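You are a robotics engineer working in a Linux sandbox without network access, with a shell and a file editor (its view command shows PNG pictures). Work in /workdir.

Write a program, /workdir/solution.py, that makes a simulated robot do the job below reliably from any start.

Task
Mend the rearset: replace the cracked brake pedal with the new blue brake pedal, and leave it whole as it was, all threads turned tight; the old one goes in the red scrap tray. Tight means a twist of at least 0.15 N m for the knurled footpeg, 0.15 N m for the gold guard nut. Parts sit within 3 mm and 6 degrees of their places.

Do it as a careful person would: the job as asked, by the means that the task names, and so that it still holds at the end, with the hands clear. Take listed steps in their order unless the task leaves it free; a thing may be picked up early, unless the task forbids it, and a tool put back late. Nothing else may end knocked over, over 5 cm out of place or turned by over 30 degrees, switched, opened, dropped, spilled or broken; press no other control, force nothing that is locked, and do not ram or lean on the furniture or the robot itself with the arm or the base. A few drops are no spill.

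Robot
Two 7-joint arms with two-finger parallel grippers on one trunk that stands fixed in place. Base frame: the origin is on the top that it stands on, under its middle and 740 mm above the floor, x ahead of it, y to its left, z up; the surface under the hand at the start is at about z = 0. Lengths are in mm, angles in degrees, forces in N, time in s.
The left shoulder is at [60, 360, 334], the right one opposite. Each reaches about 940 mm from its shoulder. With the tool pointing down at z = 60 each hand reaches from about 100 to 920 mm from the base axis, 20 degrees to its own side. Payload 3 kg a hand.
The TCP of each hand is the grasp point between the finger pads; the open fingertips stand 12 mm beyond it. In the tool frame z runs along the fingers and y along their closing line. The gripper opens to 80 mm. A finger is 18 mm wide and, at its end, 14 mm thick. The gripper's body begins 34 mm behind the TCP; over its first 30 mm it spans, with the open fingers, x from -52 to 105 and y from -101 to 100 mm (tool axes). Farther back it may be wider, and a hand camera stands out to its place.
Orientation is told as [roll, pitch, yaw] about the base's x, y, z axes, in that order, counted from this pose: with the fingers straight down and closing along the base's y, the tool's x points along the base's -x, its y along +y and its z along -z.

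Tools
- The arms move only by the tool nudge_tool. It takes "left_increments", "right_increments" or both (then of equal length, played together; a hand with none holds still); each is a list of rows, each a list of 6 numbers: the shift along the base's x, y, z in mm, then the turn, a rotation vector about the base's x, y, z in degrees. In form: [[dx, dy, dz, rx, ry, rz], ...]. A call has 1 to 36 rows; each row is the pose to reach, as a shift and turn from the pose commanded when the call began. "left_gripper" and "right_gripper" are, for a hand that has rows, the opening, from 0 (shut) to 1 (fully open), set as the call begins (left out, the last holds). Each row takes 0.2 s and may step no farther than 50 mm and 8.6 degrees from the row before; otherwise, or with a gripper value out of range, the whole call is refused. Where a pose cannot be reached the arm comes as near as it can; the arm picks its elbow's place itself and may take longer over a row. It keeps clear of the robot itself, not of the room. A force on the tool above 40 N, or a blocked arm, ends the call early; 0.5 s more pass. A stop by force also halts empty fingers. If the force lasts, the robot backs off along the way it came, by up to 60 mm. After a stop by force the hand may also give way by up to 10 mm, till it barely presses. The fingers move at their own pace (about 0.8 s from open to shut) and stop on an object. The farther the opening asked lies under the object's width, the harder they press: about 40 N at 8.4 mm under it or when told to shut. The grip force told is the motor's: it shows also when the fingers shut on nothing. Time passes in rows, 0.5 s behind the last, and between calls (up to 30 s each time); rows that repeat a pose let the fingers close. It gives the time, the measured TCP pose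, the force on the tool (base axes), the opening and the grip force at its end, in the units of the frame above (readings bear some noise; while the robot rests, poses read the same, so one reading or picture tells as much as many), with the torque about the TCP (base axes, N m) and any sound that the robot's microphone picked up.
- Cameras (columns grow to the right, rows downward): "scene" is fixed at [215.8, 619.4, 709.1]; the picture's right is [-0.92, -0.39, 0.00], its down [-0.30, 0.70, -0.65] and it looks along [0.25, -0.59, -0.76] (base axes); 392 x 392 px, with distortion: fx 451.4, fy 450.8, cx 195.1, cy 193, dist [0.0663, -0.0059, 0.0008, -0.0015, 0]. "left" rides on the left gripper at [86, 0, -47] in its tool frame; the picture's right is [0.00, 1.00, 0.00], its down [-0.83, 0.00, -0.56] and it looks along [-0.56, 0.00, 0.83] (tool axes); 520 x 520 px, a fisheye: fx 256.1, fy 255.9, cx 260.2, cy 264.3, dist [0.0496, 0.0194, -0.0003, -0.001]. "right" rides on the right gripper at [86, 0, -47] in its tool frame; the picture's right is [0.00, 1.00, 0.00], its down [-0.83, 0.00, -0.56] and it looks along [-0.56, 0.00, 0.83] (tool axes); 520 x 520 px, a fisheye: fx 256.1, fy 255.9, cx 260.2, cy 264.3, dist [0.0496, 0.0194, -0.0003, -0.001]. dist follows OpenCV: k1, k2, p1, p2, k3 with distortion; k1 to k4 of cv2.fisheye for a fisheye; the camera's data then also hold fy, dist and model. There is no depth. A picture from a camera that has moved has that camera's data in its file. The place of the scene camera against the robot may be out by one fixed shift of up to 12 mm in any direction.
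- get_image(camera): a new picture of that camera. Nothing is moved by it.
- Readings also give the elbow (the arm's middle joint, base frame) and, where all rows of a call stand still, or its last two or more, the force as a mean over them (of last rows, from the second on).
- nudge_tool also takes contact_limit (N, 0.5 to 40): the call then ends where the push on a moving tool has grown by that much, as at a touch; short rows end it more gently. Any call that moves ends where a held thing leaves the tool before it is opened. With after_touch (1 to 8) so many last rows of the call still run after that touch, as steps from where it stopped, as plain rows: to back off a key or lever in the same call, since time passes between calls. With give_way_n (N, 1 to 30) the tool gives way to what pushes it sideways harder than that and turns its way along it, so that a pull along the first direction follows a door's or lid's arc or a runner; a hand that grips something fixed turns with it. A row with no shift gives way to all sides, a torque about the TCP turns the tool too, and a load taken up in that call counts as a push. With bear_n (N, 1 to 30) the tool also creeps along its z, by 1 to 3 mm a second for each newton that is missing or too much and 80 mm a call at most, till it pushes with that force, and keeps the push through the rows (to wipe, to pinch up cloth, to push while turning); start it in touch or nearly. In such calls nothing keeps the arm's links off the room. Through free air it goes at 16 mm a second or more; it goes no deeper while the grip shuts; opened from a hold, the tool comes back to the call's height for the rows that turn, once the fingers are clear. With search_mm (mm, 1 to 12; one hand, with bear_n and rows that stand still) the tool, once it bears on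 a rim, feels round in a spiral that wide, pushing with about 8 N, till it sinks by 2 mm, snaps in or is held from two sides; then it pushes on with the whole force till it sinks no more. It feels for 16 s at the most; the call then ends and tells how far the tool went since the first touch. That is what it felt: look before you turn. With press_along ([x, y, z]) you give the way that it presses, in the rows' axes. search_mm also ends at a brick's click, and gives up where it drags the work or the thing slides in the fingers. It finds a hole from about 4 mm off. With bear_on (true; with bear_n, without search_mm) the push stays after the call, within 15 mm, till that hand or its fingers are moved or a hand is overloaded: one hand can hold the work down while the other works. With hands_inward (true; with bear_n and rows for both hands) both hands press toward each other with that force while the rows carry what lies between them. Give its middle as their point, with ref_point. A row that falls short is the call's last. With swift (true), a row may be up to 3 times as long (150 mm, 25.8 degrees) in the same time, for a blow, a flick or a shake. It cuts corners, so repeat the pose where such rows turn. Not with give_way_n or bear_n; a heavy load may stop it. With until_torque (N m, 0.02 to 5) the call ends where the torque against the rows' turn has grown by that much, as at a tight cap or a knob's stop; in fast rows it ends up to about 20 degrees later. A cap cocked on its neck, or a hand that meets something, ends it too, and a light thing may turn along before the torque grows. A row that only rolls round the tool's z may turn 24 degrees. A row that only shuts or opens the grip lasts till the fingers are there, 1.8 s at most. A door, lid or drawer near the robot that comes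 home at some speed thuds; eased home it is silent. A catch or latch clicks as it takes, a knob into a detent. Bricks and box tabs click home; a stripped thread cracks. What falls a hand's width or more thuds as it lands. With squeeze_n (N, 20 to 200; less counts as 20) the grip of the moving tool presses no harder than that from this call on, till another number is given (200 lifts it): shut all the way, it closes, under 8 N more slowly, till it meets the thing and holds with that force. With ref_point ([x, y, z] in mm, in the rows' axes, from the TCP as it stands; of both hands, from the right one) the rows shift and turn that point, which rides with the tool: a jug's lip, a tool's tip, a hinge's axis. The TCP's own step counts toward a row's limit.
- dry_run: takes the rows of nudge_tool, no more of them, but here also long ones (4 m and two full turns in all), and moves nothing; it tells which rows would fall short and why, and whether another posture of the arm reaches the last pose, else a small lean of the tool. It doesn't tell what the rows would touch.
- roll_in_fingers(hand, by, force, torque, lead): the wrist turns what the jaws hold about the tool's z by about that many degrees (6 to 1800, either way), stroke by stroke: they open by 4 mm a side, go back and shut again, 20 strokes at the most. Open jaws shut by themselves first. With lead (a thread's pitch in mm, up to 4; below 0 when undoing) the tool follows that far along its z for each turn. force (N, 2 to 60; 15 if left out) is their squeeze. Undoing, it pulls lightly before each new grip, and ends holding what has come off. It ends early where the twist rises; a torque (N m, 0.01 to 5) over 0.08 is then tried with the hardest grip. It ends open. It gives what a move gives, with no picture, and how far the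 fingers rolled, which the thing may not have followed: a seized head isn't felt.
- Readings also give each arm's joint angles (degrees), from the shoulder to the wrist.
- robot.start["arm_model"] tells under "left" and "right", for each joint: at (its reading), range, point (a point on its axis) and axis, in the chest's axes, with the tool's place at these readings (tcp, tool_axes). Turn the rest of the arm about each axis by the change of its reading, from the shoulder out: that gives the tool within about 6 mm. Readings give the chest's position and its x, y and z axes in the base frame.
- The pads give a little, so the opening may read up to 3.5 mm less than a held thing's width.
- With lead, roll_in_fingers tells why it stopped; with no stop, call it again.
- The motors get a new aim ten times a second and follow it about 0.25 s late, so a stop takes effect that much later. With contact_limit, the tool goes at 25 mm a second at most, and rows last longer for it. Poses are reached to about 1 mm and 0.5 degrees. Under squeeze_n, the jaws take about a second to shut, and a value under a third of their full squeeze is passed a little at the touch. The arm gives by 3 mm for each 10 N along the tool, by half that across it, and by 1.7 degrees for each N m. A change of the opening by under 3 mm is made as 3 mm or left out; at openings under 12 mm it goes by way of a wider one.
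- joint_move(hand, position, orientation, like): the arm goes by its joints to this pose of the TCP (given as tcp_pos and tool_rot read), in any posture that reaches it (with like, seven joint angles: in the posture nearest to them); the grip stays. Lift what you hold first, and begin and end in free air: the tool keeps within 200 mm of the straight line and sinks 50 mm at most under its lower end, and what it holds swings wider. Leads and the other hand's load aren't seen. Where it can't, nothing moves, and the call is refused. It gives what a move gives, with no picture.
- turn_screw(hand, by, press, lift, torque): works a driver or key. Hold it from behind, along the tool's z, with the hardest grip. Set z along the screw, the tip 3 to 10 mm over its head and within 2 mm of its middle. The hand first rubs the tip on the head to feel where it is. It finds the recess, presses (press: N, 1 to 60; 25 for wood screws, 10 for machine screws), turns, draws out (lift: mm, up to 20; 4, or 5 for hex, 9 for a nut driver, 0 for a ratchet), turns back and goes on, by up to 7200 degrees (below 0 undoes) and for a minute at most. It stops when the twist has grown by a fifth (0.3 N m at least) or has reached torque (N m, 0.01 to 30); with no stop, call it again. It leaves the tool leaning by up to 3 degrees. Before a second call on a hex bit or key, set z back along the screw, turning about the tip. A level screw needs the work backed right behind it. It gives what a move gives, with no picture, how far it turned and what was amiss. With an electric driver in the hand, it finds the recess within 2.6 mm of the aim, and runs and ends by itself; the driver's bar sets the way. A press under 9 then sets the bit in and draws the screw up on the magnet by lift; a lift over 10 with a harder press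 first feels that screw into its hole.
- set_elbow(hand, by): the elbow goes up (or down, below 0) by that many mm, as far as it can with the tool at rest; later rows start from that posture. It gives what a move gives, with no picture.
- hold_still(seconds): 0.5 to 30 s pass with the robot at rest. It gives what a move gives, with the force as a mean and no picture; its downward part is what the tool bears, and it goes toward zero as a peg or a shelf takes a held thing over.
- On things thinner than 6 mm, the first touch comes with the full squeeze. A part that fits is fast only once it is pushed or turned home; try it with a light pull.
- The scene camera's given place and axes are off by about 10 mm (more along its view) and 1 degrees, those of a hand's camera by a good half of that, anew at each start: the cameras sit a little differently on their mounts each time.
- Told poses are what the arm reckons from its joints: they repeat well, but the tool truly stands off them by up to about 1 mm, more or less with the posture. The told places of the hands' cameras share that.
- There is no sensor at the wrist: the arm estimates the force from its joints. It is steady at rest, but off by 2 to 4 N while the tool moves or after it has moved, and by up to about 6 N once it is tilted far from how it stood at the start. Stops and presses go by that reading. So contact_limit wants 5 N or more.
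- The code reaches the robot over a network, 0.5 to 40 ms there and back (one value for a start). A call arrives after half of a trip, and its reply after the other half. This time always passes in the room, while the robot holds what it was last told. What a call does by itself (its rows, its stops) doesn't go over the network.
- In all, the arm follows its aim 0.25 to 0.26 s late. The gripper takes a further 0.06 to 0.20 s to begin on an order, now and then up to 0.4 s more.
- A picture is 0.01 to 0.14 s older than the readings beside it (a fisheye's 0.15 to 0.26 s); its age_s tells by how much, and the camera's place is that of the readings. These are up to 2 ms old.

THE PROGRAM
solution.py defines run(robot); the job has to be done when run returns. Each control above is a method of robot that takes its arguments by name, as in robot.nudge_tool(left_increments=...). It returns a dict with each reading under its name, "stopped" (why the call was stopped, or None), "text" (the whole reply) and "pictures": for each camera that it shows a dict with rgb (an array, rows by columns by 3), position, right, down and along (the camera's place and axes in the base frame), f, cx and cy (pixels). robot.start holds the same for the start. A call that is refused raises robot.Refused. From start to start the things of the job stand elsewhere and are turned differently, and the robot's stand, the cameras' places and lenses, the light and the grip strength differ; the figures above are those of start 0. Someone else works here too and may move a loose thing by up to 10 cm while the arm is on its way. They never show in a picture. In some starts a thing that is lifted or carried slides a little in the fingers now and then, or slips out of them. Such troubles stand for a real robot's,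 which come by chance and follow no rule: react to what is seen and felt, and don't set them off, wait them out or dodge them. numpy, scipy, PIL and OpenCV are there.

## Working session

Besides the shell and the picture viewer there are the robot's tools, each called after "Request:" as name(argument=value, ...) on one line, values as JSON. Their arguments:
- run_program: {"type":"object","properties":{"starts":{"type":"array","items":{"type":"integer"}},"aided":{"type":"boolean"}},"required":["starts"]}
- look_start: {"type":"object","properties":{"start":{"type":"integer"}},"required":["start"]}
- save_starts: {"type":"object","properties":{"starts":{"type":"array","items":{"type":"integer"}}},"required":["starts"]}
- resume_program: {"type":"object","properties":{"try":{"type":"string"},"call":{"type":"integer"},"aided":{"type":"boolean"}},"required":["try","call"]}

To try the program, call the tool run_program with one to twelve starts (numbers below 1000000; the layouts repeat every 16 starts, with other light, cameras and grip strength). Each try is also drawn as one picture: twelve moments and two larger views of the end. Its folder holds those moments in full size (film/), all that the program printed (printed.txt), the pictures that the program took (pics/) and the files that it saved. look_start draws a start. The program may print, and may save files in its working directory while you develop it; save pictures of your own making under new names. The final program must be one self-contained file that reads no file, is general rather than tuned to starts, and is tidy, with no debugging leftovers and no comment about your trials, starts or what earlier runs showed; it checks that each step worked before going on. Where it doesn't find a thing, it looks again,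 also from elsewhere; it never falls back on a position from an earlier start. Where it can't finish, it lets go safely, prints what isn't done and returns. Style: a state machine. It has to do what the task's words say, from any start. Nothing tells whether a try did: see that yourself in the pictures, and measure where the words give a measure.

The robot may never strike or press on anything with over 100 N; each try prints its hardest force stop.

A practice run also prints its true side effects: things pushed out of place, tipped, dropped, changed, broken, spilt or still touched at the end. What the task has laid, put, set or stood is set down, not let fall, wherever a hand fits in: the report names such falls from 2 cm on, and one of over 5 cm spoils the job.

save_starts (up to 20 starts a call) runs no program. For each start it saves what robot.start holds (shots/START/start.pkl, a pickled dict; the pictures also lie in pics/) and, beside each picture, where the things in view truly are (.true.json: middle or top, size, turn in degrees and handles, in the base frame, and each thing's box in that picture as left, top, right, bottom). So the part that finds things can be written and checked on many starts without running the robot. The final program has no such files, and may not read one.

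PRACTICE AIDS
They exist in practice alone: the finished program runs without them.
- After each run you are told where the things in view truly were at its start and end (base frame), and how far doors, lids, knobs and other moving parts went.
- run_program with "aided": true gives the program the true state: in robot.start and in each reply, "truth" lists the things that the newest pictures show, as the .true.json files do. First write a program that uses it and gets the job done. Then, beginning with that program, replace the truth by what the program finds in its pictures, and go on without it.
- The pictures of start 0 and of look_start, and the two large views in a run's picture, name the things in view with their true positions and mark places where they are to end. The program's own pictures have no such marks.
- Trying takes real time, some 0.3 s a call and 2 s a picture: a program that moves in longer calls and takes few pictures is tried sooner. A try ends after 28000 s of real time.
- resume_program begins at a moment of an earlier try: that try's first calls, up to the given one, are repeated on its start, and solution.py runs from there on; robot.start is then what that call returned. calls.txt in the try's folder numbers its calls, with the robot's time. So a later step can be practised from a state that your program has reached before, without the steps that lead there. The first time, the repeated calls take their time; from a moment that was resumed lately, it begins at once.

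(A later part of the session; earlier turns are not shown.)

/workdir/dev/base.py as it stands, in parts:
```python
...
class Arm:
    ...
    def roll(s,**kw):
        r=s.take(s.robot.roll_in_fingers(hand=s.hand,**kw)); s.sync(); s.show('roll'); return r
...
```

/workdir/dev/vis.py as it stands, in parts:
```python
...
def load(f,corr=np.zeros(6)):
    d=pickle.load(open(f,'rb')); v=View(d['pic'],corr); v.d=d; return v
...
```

View /tmp/m.png

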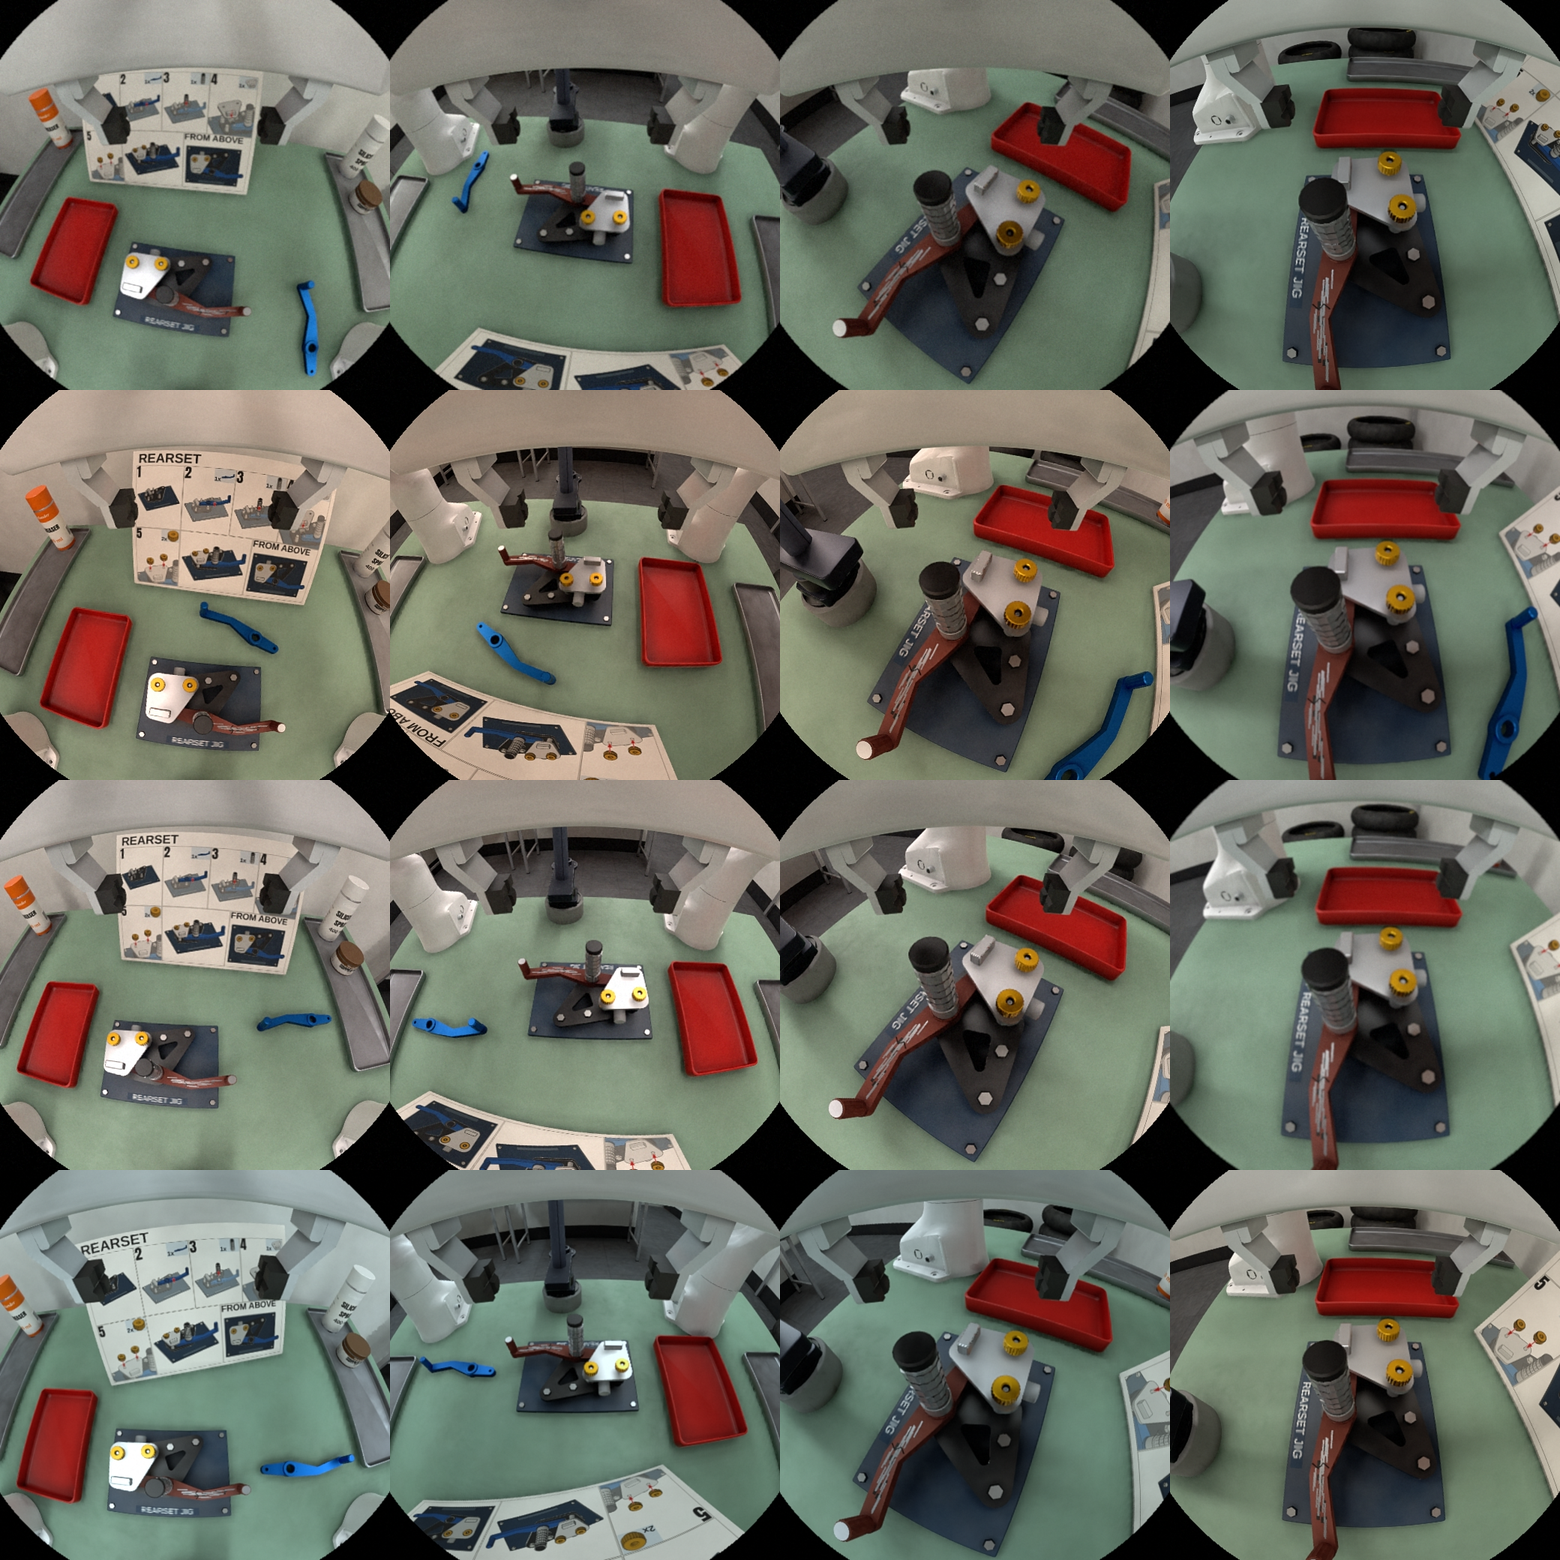

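```bash
cd /workdir; cat > /tmp/col.py <<'E'
import pickle,glob,numpy as np,cv2
import matplotlib; matplotlib.use('Agg')
import matplotlib.pyplot as plt
fs=sorted(glob.glob('runs/011*/[LR]s0.pkl'))
fig,ax=plt.subplots(3,4,figsize=(20,15))
for f,a in zip(fs,ax.ravel()):
    im=pickle.load(open(f,'rb'))['pic']['rgb']; x=cv2.GaussianBlur(im.astype(np.float32),(0,0),0.8)
    r,g,b=x.transpose(2,0,1); m=(g-(r+b)/2>0.12*g)&(g>np.maximum(r,b))&(g>40)
    T=np.median(x[m],0); N=(x/T)[:330].reshape(-1,3); c=im[:330].reshape(-1,3); k=N.sum(1)>0.3
    s=N.sum(1)+1e-6
    a.scatter(((N[:,0]-N[:,1])/s)[k],((N[:,2]-N[:,1])/s)[k],c=np.clip(c[k]/200,0,1),s=1); a.set_title(f[9:]+str(T.round())); a.set_xlim(-.4,.8); a.set_ylim(-.4,.5); a.grid()
plt.tight_layout(); plt.savefig('/tmp/m.png',dpi=75)
E
python3 /tmp/col.py
```

```text
Traceback (most recent call last):
  File "/tmp/col.py", line 2, in <module>
    import matplotlib; matplotlib.use('Agg')
    ^^^^^^^^^^^^^^^^^
ModuleNotFoundError: No module named 'matplotlib'
```

View /tmp/m.png

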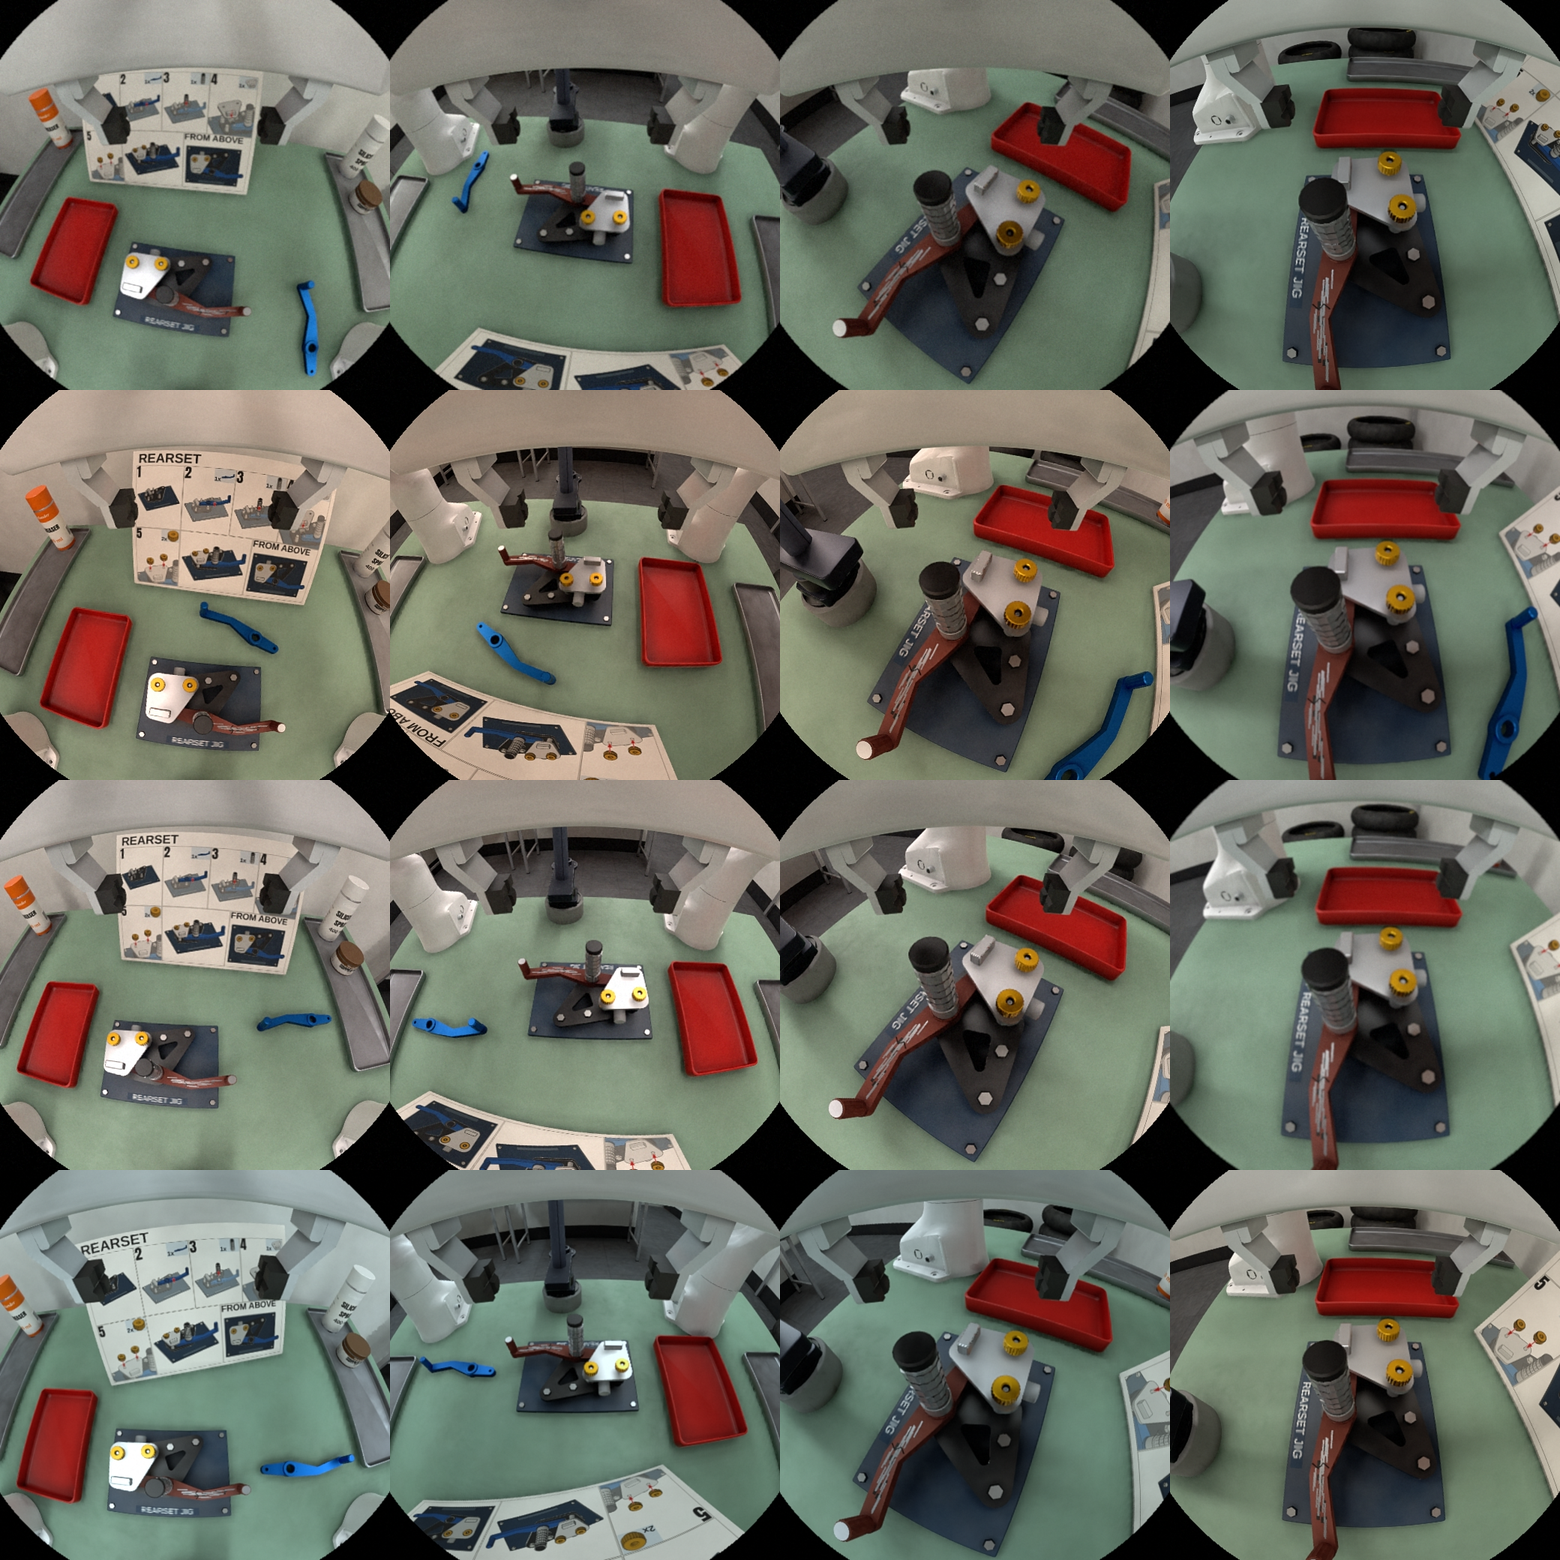

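```bash
cd /workdir; cat > /tmp/col.py <<'E'
import pickle,glob,numpy as np,cv2
fs=sorted(glob.glob('runs/011*/[LR]s0.pkl'))
out=[]
for f in fs:
    im=pickle.load(open(f,'rb'))['pic']['rgb']; x=cv2.GaussianBlur(im.astype(np.float32),(0,0),0.8)
    r,g,b=x.transpose(2,0,1); m=(g-(r+b)/2>0.12*g)&(g>np.maximum(r,b))&(g>40)
    T=np.median(x[m],0); N=(x/T)[:300].reshape(-1,3); c=im[:300].reshape(-1,3); k=N.sum(1)>0.3
    s=N.sum(1)+1e-6
    u=((N[:,0]-N[:,1])/s)[k]; v=((N[:,2]-N[:,1])/s)[k]
    a=np.full((300,390,3),255,np.uint8)
    for t in np.arange(-.4,.91,.1): cv2.line(a,(int((t+.4)*300+.5),0),(int((t+.4)*300+.5),300),(220,220,220) if abs(t)>.01 else (120,120,120))
    for t in np.arange(-.5,.51,.1): cv2.line(a,(0,int((.5-t)*300+.5)),(390,int((.5-t)*300+.5)),(220,220,220) if abs(t)>.01 else (120,120,120))
    a[np.clip(((.5-v)*300).astype(int),0,299),np.clip(((u+.4)*300).astype(int),0,389)]=c[k]
    cv2.putText(a,f[9:]+str(T.round().astype(int)),(2,12),0,0.4,(0,0,0)); out.append(a)
cv2.imwrite('/tmp/c.png',np.vstack([np.hstack(out[i:i+4]) for i in (0,4,8)])[...,::-1])
E
python3 /tmp/col.py
```

```text
(no output)
```

View /tmp/c.png

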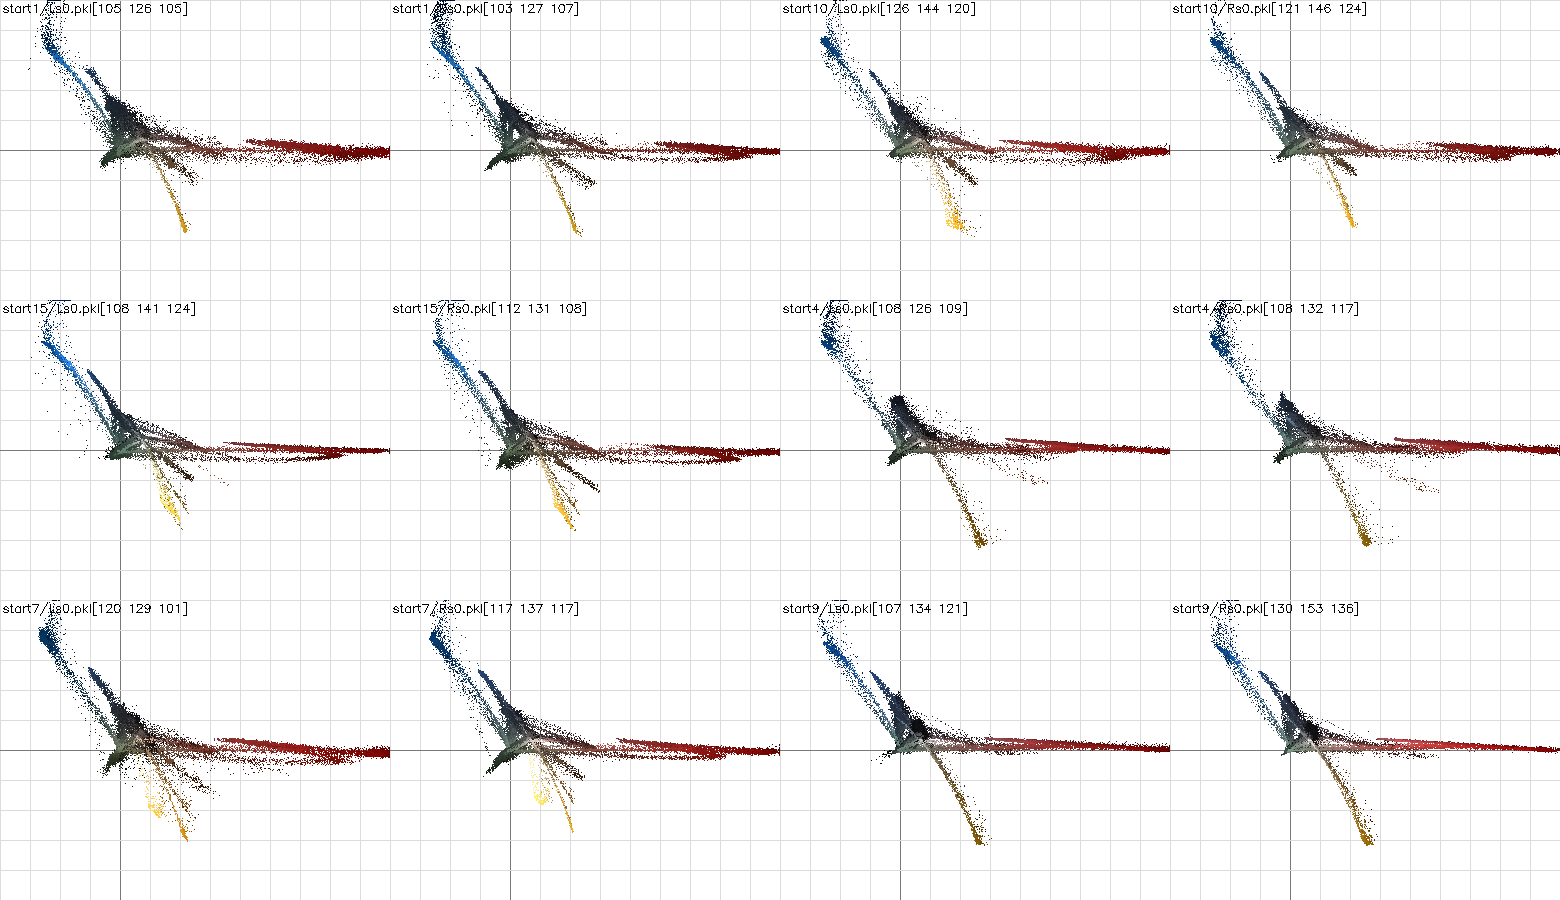

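```bash
cd /workdir; cat > dev/see.py <<'E'
import math, pickle
import cv2, numpy as np
from scipy.spatial.transform import Rotation
from scipy.optimize import least_squares
np.set_printoptions(suppress=True, linewidth=200)
def ramp(x, low, high): return np.clip((x - low) / (high - low), 0, 1)
class Pose:
    def __init__(s, p, R=None): s.p = np.array(p, float); s.R = np.eye(3) if R is None else R
    @staticmethod
    def flat(x, y, z, yaw): return Pose([x, y, z], Rotation.from_euler("z", yaw, degrees=True).as_matrix())
    def __call__(s, P): return np.asarray(P, float) @ s.R.T + s.p
    def __mul__(s, o): return Pose(s(o.p), s.R @ o.R)
    def inv(s): return Pose(-s.p @ s.R, s.R.T)
    @property
    def yaw(s): return math.degrees(math.atan2(s.R[1, 0], s.R[0, 0]))
    def moved(s, d): return Pose(s.p + d[:3], Rotation.from_rotvec(d[3:6], degrees=True).as_matrix() @ s.R)
    def __repr__(s): return "(%s %s)" % (s.p.round(2), Rotation.from_matrix(s.R).as_euler("xyz", degrees=True).round(2))
def twist(d): return Pose(d[:3], Rotation.from_rotvec(d[3:6], degrees=True).as_matrix())
class View:
    def __init__(s, pic, mount=np.zeros(6)):
        s.rgb = pic["rgb"]
        u, _, vt = np.linalg.svd(np.array([pic["right"], pic["down"], pic["along"]], float).T)
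        s.told = Pose(pic["position"], u @ vt)
        s.cam = s.told * twist(mount)
        s.f = np.array([pic["f"], pic["fy"]]); s.c = np.array([pic["cx"], pic["cy"]]); s.k = np.array(pic["dist"])
        x = cv2.GaussianBlur(s.rgb.astype(np.float32), (0, 0), 0.7)
        r, g, b = x.transpose(2, 0, 1)
        green = (g - (r + b) / 2 > 0.11 * g) & (g > 0.98 * np.maximum(r, b)) & (g > 50) & (r > 0.6 * g) & (b > 0.6 * g)
        table = np.median(x[green], 0) if green.sum() > 2000 else np.array([112, 135, 115.])
        r, g, b = (x / table).astype(np.float32).transpose(2, 0, 1)
        total = r + g + b + 0.05
        u, v, light = (r - g) / total, (b - g) / total, total / 3
        s.u, s.v, s.light = u, v, light
        s.maps = {
            "gold": ramp(-v, -0.02, 0.18) * ramp(u, 0.0, 0.06),
            "blue": ramp(v - u, 0.14, 0.42),
            "navy": ramp(v, 0.02, 0.10) * ramp(u, 0.12, 0.07) * ramp(light, 0.95, 0.75),
            "grey": ramp(u + v, 0.02, 0.09) * ramp(np.abs(u - v), 0.12, 0.08),
            "red": ramp(u, 0.08, 0.26) * ramp(v, -0.1, -0.05),
            "black": ramp(light, 0.7, 0.35),
            "steel": ramp(light, 0.4, 0.9),
        }
    def damp(s, t):
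        t2, k = t * t, s.k
        return 1 + t2 * (k[0] + t2 * (k[1] + t2 * (k[2] + t2 * k[3])))
    def project(s, P, cam=None):
        cam = cam or s.cam
        q = (np.asarray(P, float) - cam.p) @ cam.R
        r = np.hypot(q[..., 0], q[..., 1]) + 1e-9
        t = np.arctan2(r, q[..., 2])
        return q[..., :2] * (t * s.damp(t) / r)[..., None] * s.f + s.c
    def on_plane(s, uv, z):
        m = (np.asarray(uv, float) - s.c) / s.f
        td = np.hypot(m[..., 0], m[..., 1]) + 1e-9; t = td
        for _ in range(8): t = td / s.damp(t)
        d = np.concatenate([m * (np.sin(t) / td)[..., None], np.cos(t)[..., None]], -1) @ s.cam.R.T
        return s.cam.p + d * ((z - s.cam.p[2]) / np.minimum(d[..., 2], -1e-3))[..., None]
    def inside(s, uv, rim=4):
        h, w = s.rgb.shape[:2]
        return (uv[..., 0] > rim) & (uv[..., 0] < w - 1 - rim) & (uv[..., 1] > rim) & (uv[..., 1] < h - 1 - rim) & (np.linalg.norm(uv - s.c, axis=-1) < 1.14 * s.f[0] - rim)
    def sample(s, img, uv):
        uv = uv.astype(np.float32)
        return cv2.remap(img, uv[..., 0], uv[..., 1], cv2.INTER_LINEAR)
class Prism:
    """Outline: corners (x, y, radius) anticlockwise; the outline runs round the circles."""
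    def __init__(s, corners, z0, z1, colour, step=1.5):
        c = np.array(corners, float); pts = []
        d = np.roll(c, -1, 0) - c
        if len(c) == 1: out = np.array([2 * math.pi]); into = np.array([0.0])
        else:
            out = np.arctan2(d[:, 1], d[:, 0]) - np.arccos(-d[:, 2] / np.hypot(d[:, 0], d[:, 1])); into = np.roll(out, 1)
            out = into + (out - into) % (2 * math.pi) - 2 * math.pi * (c[:, 2] < 0)
        for (x, y, r), a, b in zip(c, into, out):
            t = np.linspace(a, b, 24 if len(c) > 1 else 96); pts.append(np.c_[x + r * np.cos(t), y + r * np.sin(t)])
        pts = np.vstack(pts + [pts[0][:1]])
        run = np.r_[0, np.cumsum(np.linalg.norm(np.diff(pts, axis=0), axis=1))]
        t = np.linspace(0, run[-1], max(16, int(run[-1] / step)), endpoint=False)
        s.ring = np.c_[np.interp(t, run, pts[:, 0]), np.interp(t, run, pts[:, 1])]
        along = np.roll(s.ring, -1, 0) - np.roll(s.ring, 1, 0); along /= np.linalg.norm(along, axis=1)[:, None]
        s.along = np.c_[along, np.zeros(len(t))]; s.out = np.c_[along[:, 1], -along[:, 0], np.zeros(len(t))]
        s.z0, s.z1, s.colour, s.step = z0, z1, colour, step
    def level(s, z): return np.c_[s.ring, np.full(len(s.ring), z)]
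    def silhouette(s, eye):
        front = ((eye[:2] - s.ring) * s.out[:, :2]).sum(1) > 0
        top, bottom = front != (eye[2] > s.z1), front != (eye[2] < s.z0)
        P = [s.level(s.z1)[top], s.level(s.z0)[bottom]]; T = [s.along[top], s.along[bottom]]
        O = [s.out[top] + [0, 0, 1.0], s.out[bottom] - [0, 0, 1.0]]
        zs = np.arange(s.z0 + s.step, s.z1 - s.step / 2, s.step)
        for i in np.flatnonzero(front != np.roll(front, 1)):
            P.append(np.c_[np.tile(s.ring[i], (len(zs), 1)), zs]); T.append(np.tile([0, 0, 1.0], (len(zs), 1))); O.append(np.tile(s.out[i], (len(zs), 1)))
        P, T, O = np.vstack(P), np.vstack(T), np.vstack(O)
        N = np.cross(T, P - eye)
        return P, T, N * (np.sign((N * O).sum(1)) / np.linalg.norm(N, axis=1))[:, None]
def disc(x, y, r, z0, z1, colour, step=1.5): return Prism([(x, y, r)], z0, z1, colour, step)
def find_edges(view, prisms, pose, reach):
    """Returns part points, image normals, and the edge pixels found."""
    eye = pose.inv()(view.cam.p); found = []
    for k, prism in enumerate(prisms):
        P, T, N = prism.silhouette(eye)
        uv = view.project(pose(P)); t = view.project(pose(P + 0.1 * T)) - uv
        n = np.c_[t[:, 1], -t[:, 0]] / (np.linalg.norm(t, axis=1)[:, None] + 1e-9)
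        n *= np.sign((n * (view.project(pose(P + 0.1 * N)) - uv)).sum(1))[:, None]
        ds = np.arange(-reach - 3, reach + 3.01, 0.5)
        prof = view.sample(view.maps[prism.colour], uv[:, None] + ds[None, :, None] * n[:, None])
        win = np.lib.stride_tricks.sliding_window_view(prof, 13, axis=1)
        stepsize = win[..., :6].mean(2) - win[..., 7:].mean(2)
        best = (stepsize * (1 - 0.15 * np.abs(ds[6:-6]) / reach)).argmax(1); rows = np.arange(len(P))
        w = win[rows, best]
        drop = np.maximum(w[:, :-1] - w[:, 1:], 0)[:, 1:-1] ** 2
        d = ds[6:-6][best] + drop @ np.arange(-2.25, 2.3, 0.5) / (drop.sum(1) + 1e-9)
        hit = uv + d[:, None] * n
        ok = (stepsize[rows, best] > 0.4) & view.inside(hit)
        found.append((P[ok], n[ok], hit[ok], np.full(ok.sum(), k)))
    return [np.concatenate(a) for a in zip(*found)]
def load(f, mount=np.zeros(6)):
    d = pickle.load(open(f, "rb")); v = View(d["pic"], mount); v.d = d; v.name = f; return v
def draw(view, prisms, pose, scale=3, box=None, edges=None):
    im = cv2.resize(view.rgb, None, fx=scale, fy=scale, interpolation=cv2.INTER_CUBIC); allp = []
    for pr in prisms:
        uv = view.project(pose(pr.silhouette(pose.inv()(view.cam.p))[0])); allp.append(uv)
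        for p in (uv + 0.5) * scale - 0.5: cv2.circle(im, tuple(np.round(p).astype(int).tolist()), 0, (255, 0, 255), -1)
    if edges is not None:
        for p in (edges + 0.5) * scale - 0.5: cv2.circle(im, tuple(np.round(p).astype(int).tolist()), 0, (0, 255, 255), -1)
    if box:
        a = np.vstack(allp); c = np.clip((a.min(0) + a.max(0)) / 2, box / 2, 520 - box / 2); x, y = ((c - box / 2) * scale).astype(int)
        im = im[y:y + int(box * scale), x:x + int(box * scale)]
    return im[::-1, ::-1]
def sheet(ims, cols, f="/tmp/m.png"):
    h = max(i.shape[0] for i in ims); w = max(i.shape[1] for i in ims)
    out = np.zeros((h * ((len(ims) + cols - 1) // cols), w * cols, 3), np.uint8)
    for k, i in enumerate(ims): out[k // cols * h:k // cols * h + i.shape[0], k % cols * w:k % cols * w + i.shape[1]] = i
    cv2.imwrite(f, out[..., ::-1])
E
cat > /tmp/t1.py <<'E'
import sys; sys.path.insert(0,'/workdir/dev')
from see import *
def jig_model(q):
    px,y0,y1,bx,by0,by1,bz,ax,ay,cx,cy,nr,nz0,pz=q
    return [Prism([(px-2,y0+2,2),(px-2,y1-2,2),(-px+2,y1-2,2),(-px+2,y0+2,2)],0,pz,'navy',4),
      disc(ax,ay,nr,nz0,74,'gold',2),disc(cx,cy,nr,nz0,74,'gold',2)]+[disc(x,y,4.4,bz-.1,bz,'steel') for x in(-bx,bx) for y in (by0,by1)]
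Q=[108,-56,100,99,-47,91,12,-74,46,-24,52,11,62,8]
def calib(views,pose,JIG,mount=np.zeros(6),reaches=(25,16,10,6,3,2,2)):
    x=np.r_[mount,pose.p[:2],pose.yaw,0,0,0]
    for reach in reaches:
        pose=Pose.flat(x[6],x[7],0,x[8])
        for v in views: v.cam=v.told*twist(x[:6])
        E=[find_edges(v,JIG if reach<8 else JIG[:3],pose,reach) for v in views]
        grp=np.array([0,1,1,2,2,2,2])
        def res(x):
            pose=Pose.flat(x[6],x[7],0,x[8]); t=twist(x[:6])
            return np.concatenate([((hit-v.project(pose(P),v.told*t))*n).sum(1)-x[9:][grp[k]] for v,(P,n,hit,k) in zip(views,E)]+[x[9:]*3])
        r=least_squares(res,x,loss='cauchy',f_scale=max(0.5,reach/5)); x=r.x
    for v in views: v.cam=v.told*twist(x[:6])
    return x,r,E
if __name__=='__main__':
  JIG=jig_model(Q)
  for st in (1,4,7,9,10,15):
    for A in 'LR':
        views=[load(f'runs/011_start{st}/{A}c{k}.pkl') for k in range(6)]
        peg=[t for t in views[0].d['truth'] if 'footpeg' in t['name']][0]
        x,r,E=calib(views,Pose.flat(peg['centre'][0]+6,peg['centre'][1]-6,0,peg['yaw']+2),JIG)
        print(st,A,x[:6].round(2),(x[6:9]-[*peg['centre'][:2],peg['yaw']]).round(2),x[9:].round(2),len(r.fun),np.median(abs(r.fun)).round(2))
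        if st==7 and A=='L': sheet([draw(v,JIG,Pose.flat(x[6],x[7],0,x[8]),2,380,e[2]) for v,e in list(zip(views,E))[:4]],2)
E
time python3 /tmp/t1.py
```

```text
1 L [ -1.68   2.02 -16.9   -0.91   0.22  -0.13] [ 0.24 -0.15  0.31] [ 0.58 -0.47  0.86] 1743 0.39
1 R [-0.85 -3.63  0.62 -0.23 -0.15  0.75] [-0.47  1.2  -0.31] [ 0.71 -0.35  0.4 ] 1732 0.38
4 L [ 2.9  -0.77  1.74 -0.69  0.12 -0.41] [ 0.7  -0.65  0.7 ] [ 0.63 -0.31  0.56] 1753 0.33
4 R [-5.2  -5.23  3.3  -0.52  0.2   0.23] [-0.2  -0.21  0.62] [ 0.78 -0.37  0.35] 1726 0.31
7 L [ 3.7  -0.41 -9.6  -0.92  0.42 -0.35] [-0.49  0.98  0.07] [ 0.57 -0.24  0.57] 1720 0.31
7 R [-4.03 -4.76  5.47 -1.03 -0.23  0.65] [-0.03  1.1  -0.35] [ 0.59 -0.63  0.75] 1642 0.32
9 L [ 1.67  4.58  5.04 -0.85 -0.46  0.11] [ 1.87  0.53 -0.07] [ 0.66 -0.49  0.94] 1727 0.35
9 R [-3.41 -1.2  -0.11 -0.39  0.07 -0.28] [ 1.2   0.82 -0.09] [ 0.69 -0.42  0.58] 1714 0.4
10 L [-1.35 -2.01 -4.76 -0.51 -0.07 -0.07] [ 0.9  -0.82  0.19] [ 0.52 -0.29  0.52] 1743 0.34
10 R [-1.72 -9.09 -1.45 -0.26  0.25  0.04] [-0.27  0.43 -0.2 ] [ 0.29 -0.76  0.72] 1595 0.39
15 L [-8.67  1.07  4.12  0.01  0.34  0.1 ] [-0.02  0.23  0.57] [ 0.64 -0.41  0.64] 1708 0.35
15 R [-3.11 -7.44 -7.58  0.03  0.21 -0.6 ] [-0.07  0.21  0.39] [ 0.39 -0.4   0.42] 1662 0.32
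real	0m5.142s
user	0m8.908s
sys	0m0.305s
```

View /tmp/m.png

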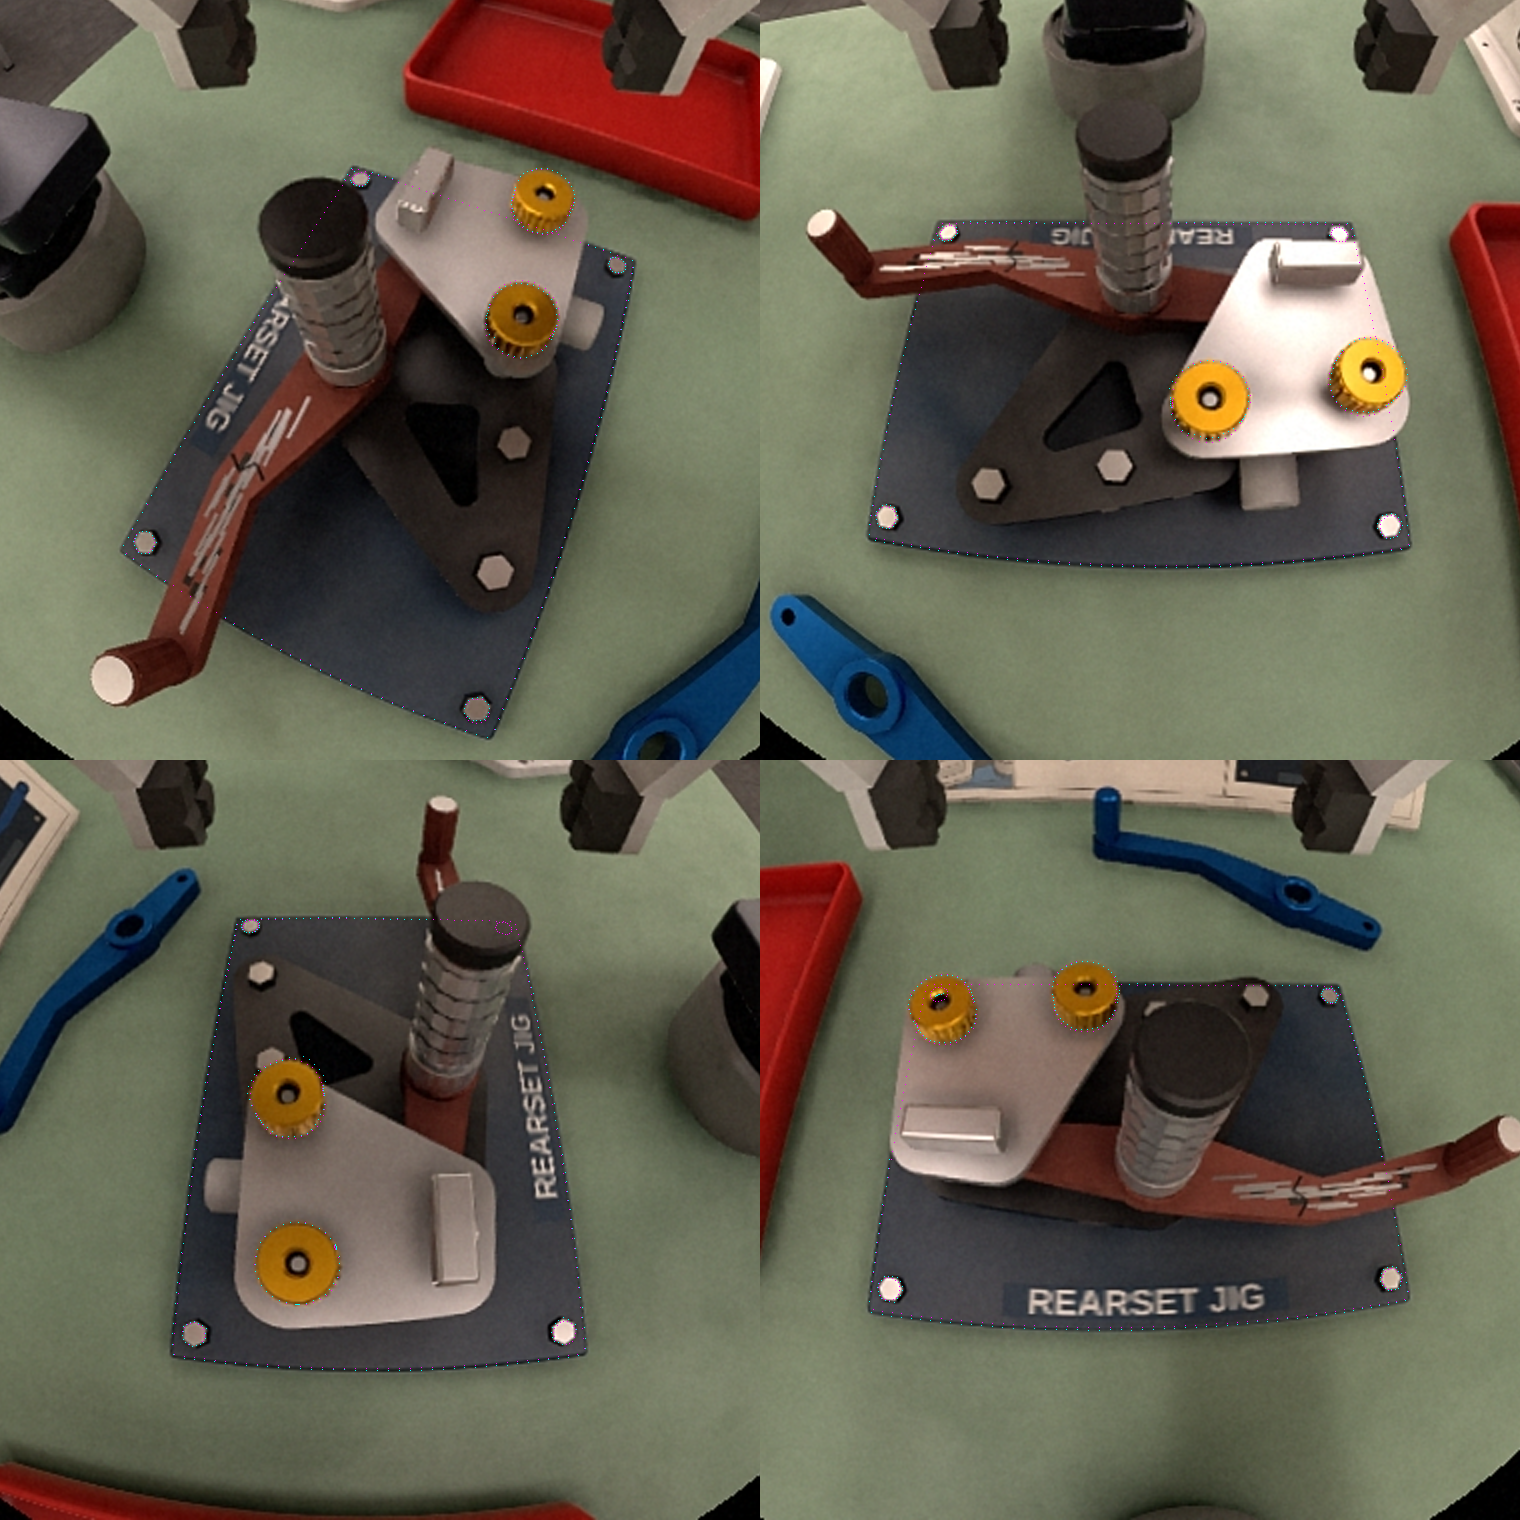

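```bash
cd /workdir; cat > /tmp/t2.py <<'E'
import sys; sys.path.insert(0,'/workdir/dev'); sys.path.insert(0,'/tmp')
from t1 import *
from scipy.sparse import lil_matrix
JIG=jig_model(Q)+[disc(6,66,5.6,34.9,35,'steel'),disc(50,74.5,5.6,34.9,35,'steel'),disc(0,0,13.5,119,127,'black')]
grp=np.array([0,1,1,2,2,2,2,3,3,4])
D=[]
for st in (1,4,7,9,10,15):
    for A in 'LR':
        views=[load(f'runs/011_start{st}/{A}c{k}.pkl') for k in range(6)]+[load(f'runs/011_start{st}/{A}s0.pkl')]
        peg=[t for t in views[0].d['truth'] if 'footpeg' in t['name']][0]
        x,r,E=calib(views,Pose.flat(peg['centre'][0],peg['centre'][1],0,peg['yaw']),JIG[:7])
        pose=Pose.flat(x[6],x[7],0,x[8])
        D.append((views,[find_edges(v,JIG,pose,2.5) for v in views],np.r_[x[:9],np.zeros(6)]))
pickle.dump([( [(v.name) for v in d[0]],d[2]) for d in D],open('/tmp/D.pkl','wb'))
NS=3*10+6
def warp(P,k,s):
    P=P+s[:30].reshape(10,3)[k]
    pl=k==0
    P[pl,0]*=1+s[30]/108; P[pl,1]+=(P[pl,1]-22)*s[31]/78
    P[pl,2]+=np.where(P[pl,2]<4,s[32],0)
    nb=((k==1)|(k==2))&(P[:,2]<63); P[nb,2]+=s[33]
    cb=(k==9)&(P[:,2]<120); P[cb,2]+=s[34]
    return P
def one(d,x,s):
    pose=Pose.flat(x[6],x[7],x[14],x[8]); t=twist(x[:6])
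    return np.concatenate([((hit-v.project(pose(warp(P,k,s)),v.told*t))*n).sum(1)-x[9:14][grp[k]] for v,(P,n,hit,k) in zip(d[0],d[1])]+[x[9:14]*1,x[14:]*1])
def res(z):
    s=z[:NS]
    return np.concatenate([one(d,z[NS+15*i:NS+15*i+15],s) for i,d in enumerate(D)]+[s[[3,4,6,7]]*100,s*0.3])
z=np.r_[np.zeros(NS),np.concatenate([d[2] for d in D])]
for it in range(8):
    r=res(z); J=np.array([(res(z+1e-3*e)-r)/1e-3 for e in np.eye(len(z))]).T if it%4==0 else J
    w=1/(1+(r/0.5)**2); w[-NS-4:]=1
    z=z-np.linalg.solve(J.T@(J*w[:,None]),J.T@(w*r)); print(np.median(abs(r)))
print(z[:30].reshape(10,3).round(2),z[30:NS].round(2)); print(z[NS:].reshape(-1,15).round(2))
for i,d in enumerate(D[:4]):
    x=z[NS+15*i:NS+15*i+15]; r=one(d,x,z[:NS]); k=np.concatenate([e[3] for e in d[1]]); print([np.median(abs(r[:len(k)][grp[k]==g])).round(2) for g in range(5)])
E
time python3 /tmp/t2.py
```

```text
0.6548947397971723
0.34333657993467737
0.3070195410482545
0.2972917484520936
0.29344114664072835
0.2915246074199229
0.2900968141890038
0.2894211579319885
[[-0.06 -0.07 -1.93]
 [-0.01 -0.   -0.33]
 [ 0.01  0.   -0.49]
 [-0.13  0.01 -0.42]
 [-0.27  0.05 -0.44]
 [ 0.27 -0.18 -0.71]
 [ 0.39  0.13 -0.84]
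 [-0.1   0.    0.07]
 [ 0.12  0.53 -0.11]
 [-0.18  0.14 -0.83]] [2.19 2.05 5.46 2.17 1.71 0.  ]
[[  -1.73    3.22  -17.1    -0.55    0.22   -0.15  228.3    38.71  -97.66   -0.68   -0.2     0.86    0.24   -2.13   -0.07]
 [  -1.11   -2.62    1.34    0.27    0.04    0.28  227.7    39.6   -97.77   -0.55   -0.04    0.48    0.02   -2.06   -0.89]
 [   2.98    0.25    1.49   -0.36    0.04   -0.2   252.58 -103.63  -80.53   -0.67    0.01    0.62   -0.12   -2.01    0.15]
 [  -5.05   -4.27    3.07   -0.18    0.13    0.31  251.76 -103.48  -80.45   -0.56    0.08    0.39   -0.22   -2.11    0.14]
 [   3.73    1.03  -10.06   -0.53    0.42   -0.38  177.55   -5.2   -95.88   -0.72    0.01    0.57    0.04   -1.99    0.34]
 [  -4.08   -3.34    4.96   -0.62   -0.18    0.49  178.01   -5.26  -96.15   -0.75   -0.27    0.78    0.18   -2.39    0.66]
 [   2.33    5.32    5.69   -0.45   -0.69    0.23  177.79 -132.49 -102.27   -0.7    -0.16    0.83    0.1    -2.04   -0.73]
 [  -2.73    0.25    0.15    0.13   -0.06   -0.44  177.23 -132.63 -101.98   -0.55   -0.03    0.51   -0.1    -2.09   -0.44]
 [  -1.25   -1.33   -5.02   -0.19   -0.16    0.11  235.94   64.32  -92.02   -0.6     0.03    0.53    0.02   -2.05   -0.67]
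 [  -1.67   -7.74   -2.29    0.08    0.25    0.04  234.68   65.12  -92.17   -0.99   -0.4     0.73    0.39   -2.1     0.81]
 [  -8.73    1.92    4.14    0.36    0.32    0.16  202.08   42.13  -89.46   -0.6    -0.11    0.65    0.07   -2.41   -0.34]
 [  -3.13   -6.74   -7.68    0.33    0.24   -0.61  202.01   41.92  -89.57   -0.76   -0.07    0.48    0.1    -2.07   -0.41]]
[np.float64(0.22), np.float64(0.43), np.float64(0.38), np.float64(0.27), np.float64(0.56)]
[np.float64(0.21), np.float64(0.38), np.float64(0.37), np.float64(0.34), np.float64(0.88)]
[np.float64(0.22), np.float64(0.4), np.float64(0.38), np.float64(0.29), np.float64(0.63)]
[np.float64(0.17), np.float64(0.37), np.float64(0.29), np.float64(0.24), np.float64(0.7)]
real	0m10.345s
user	0m14.143s
sys	0m1.200s
```

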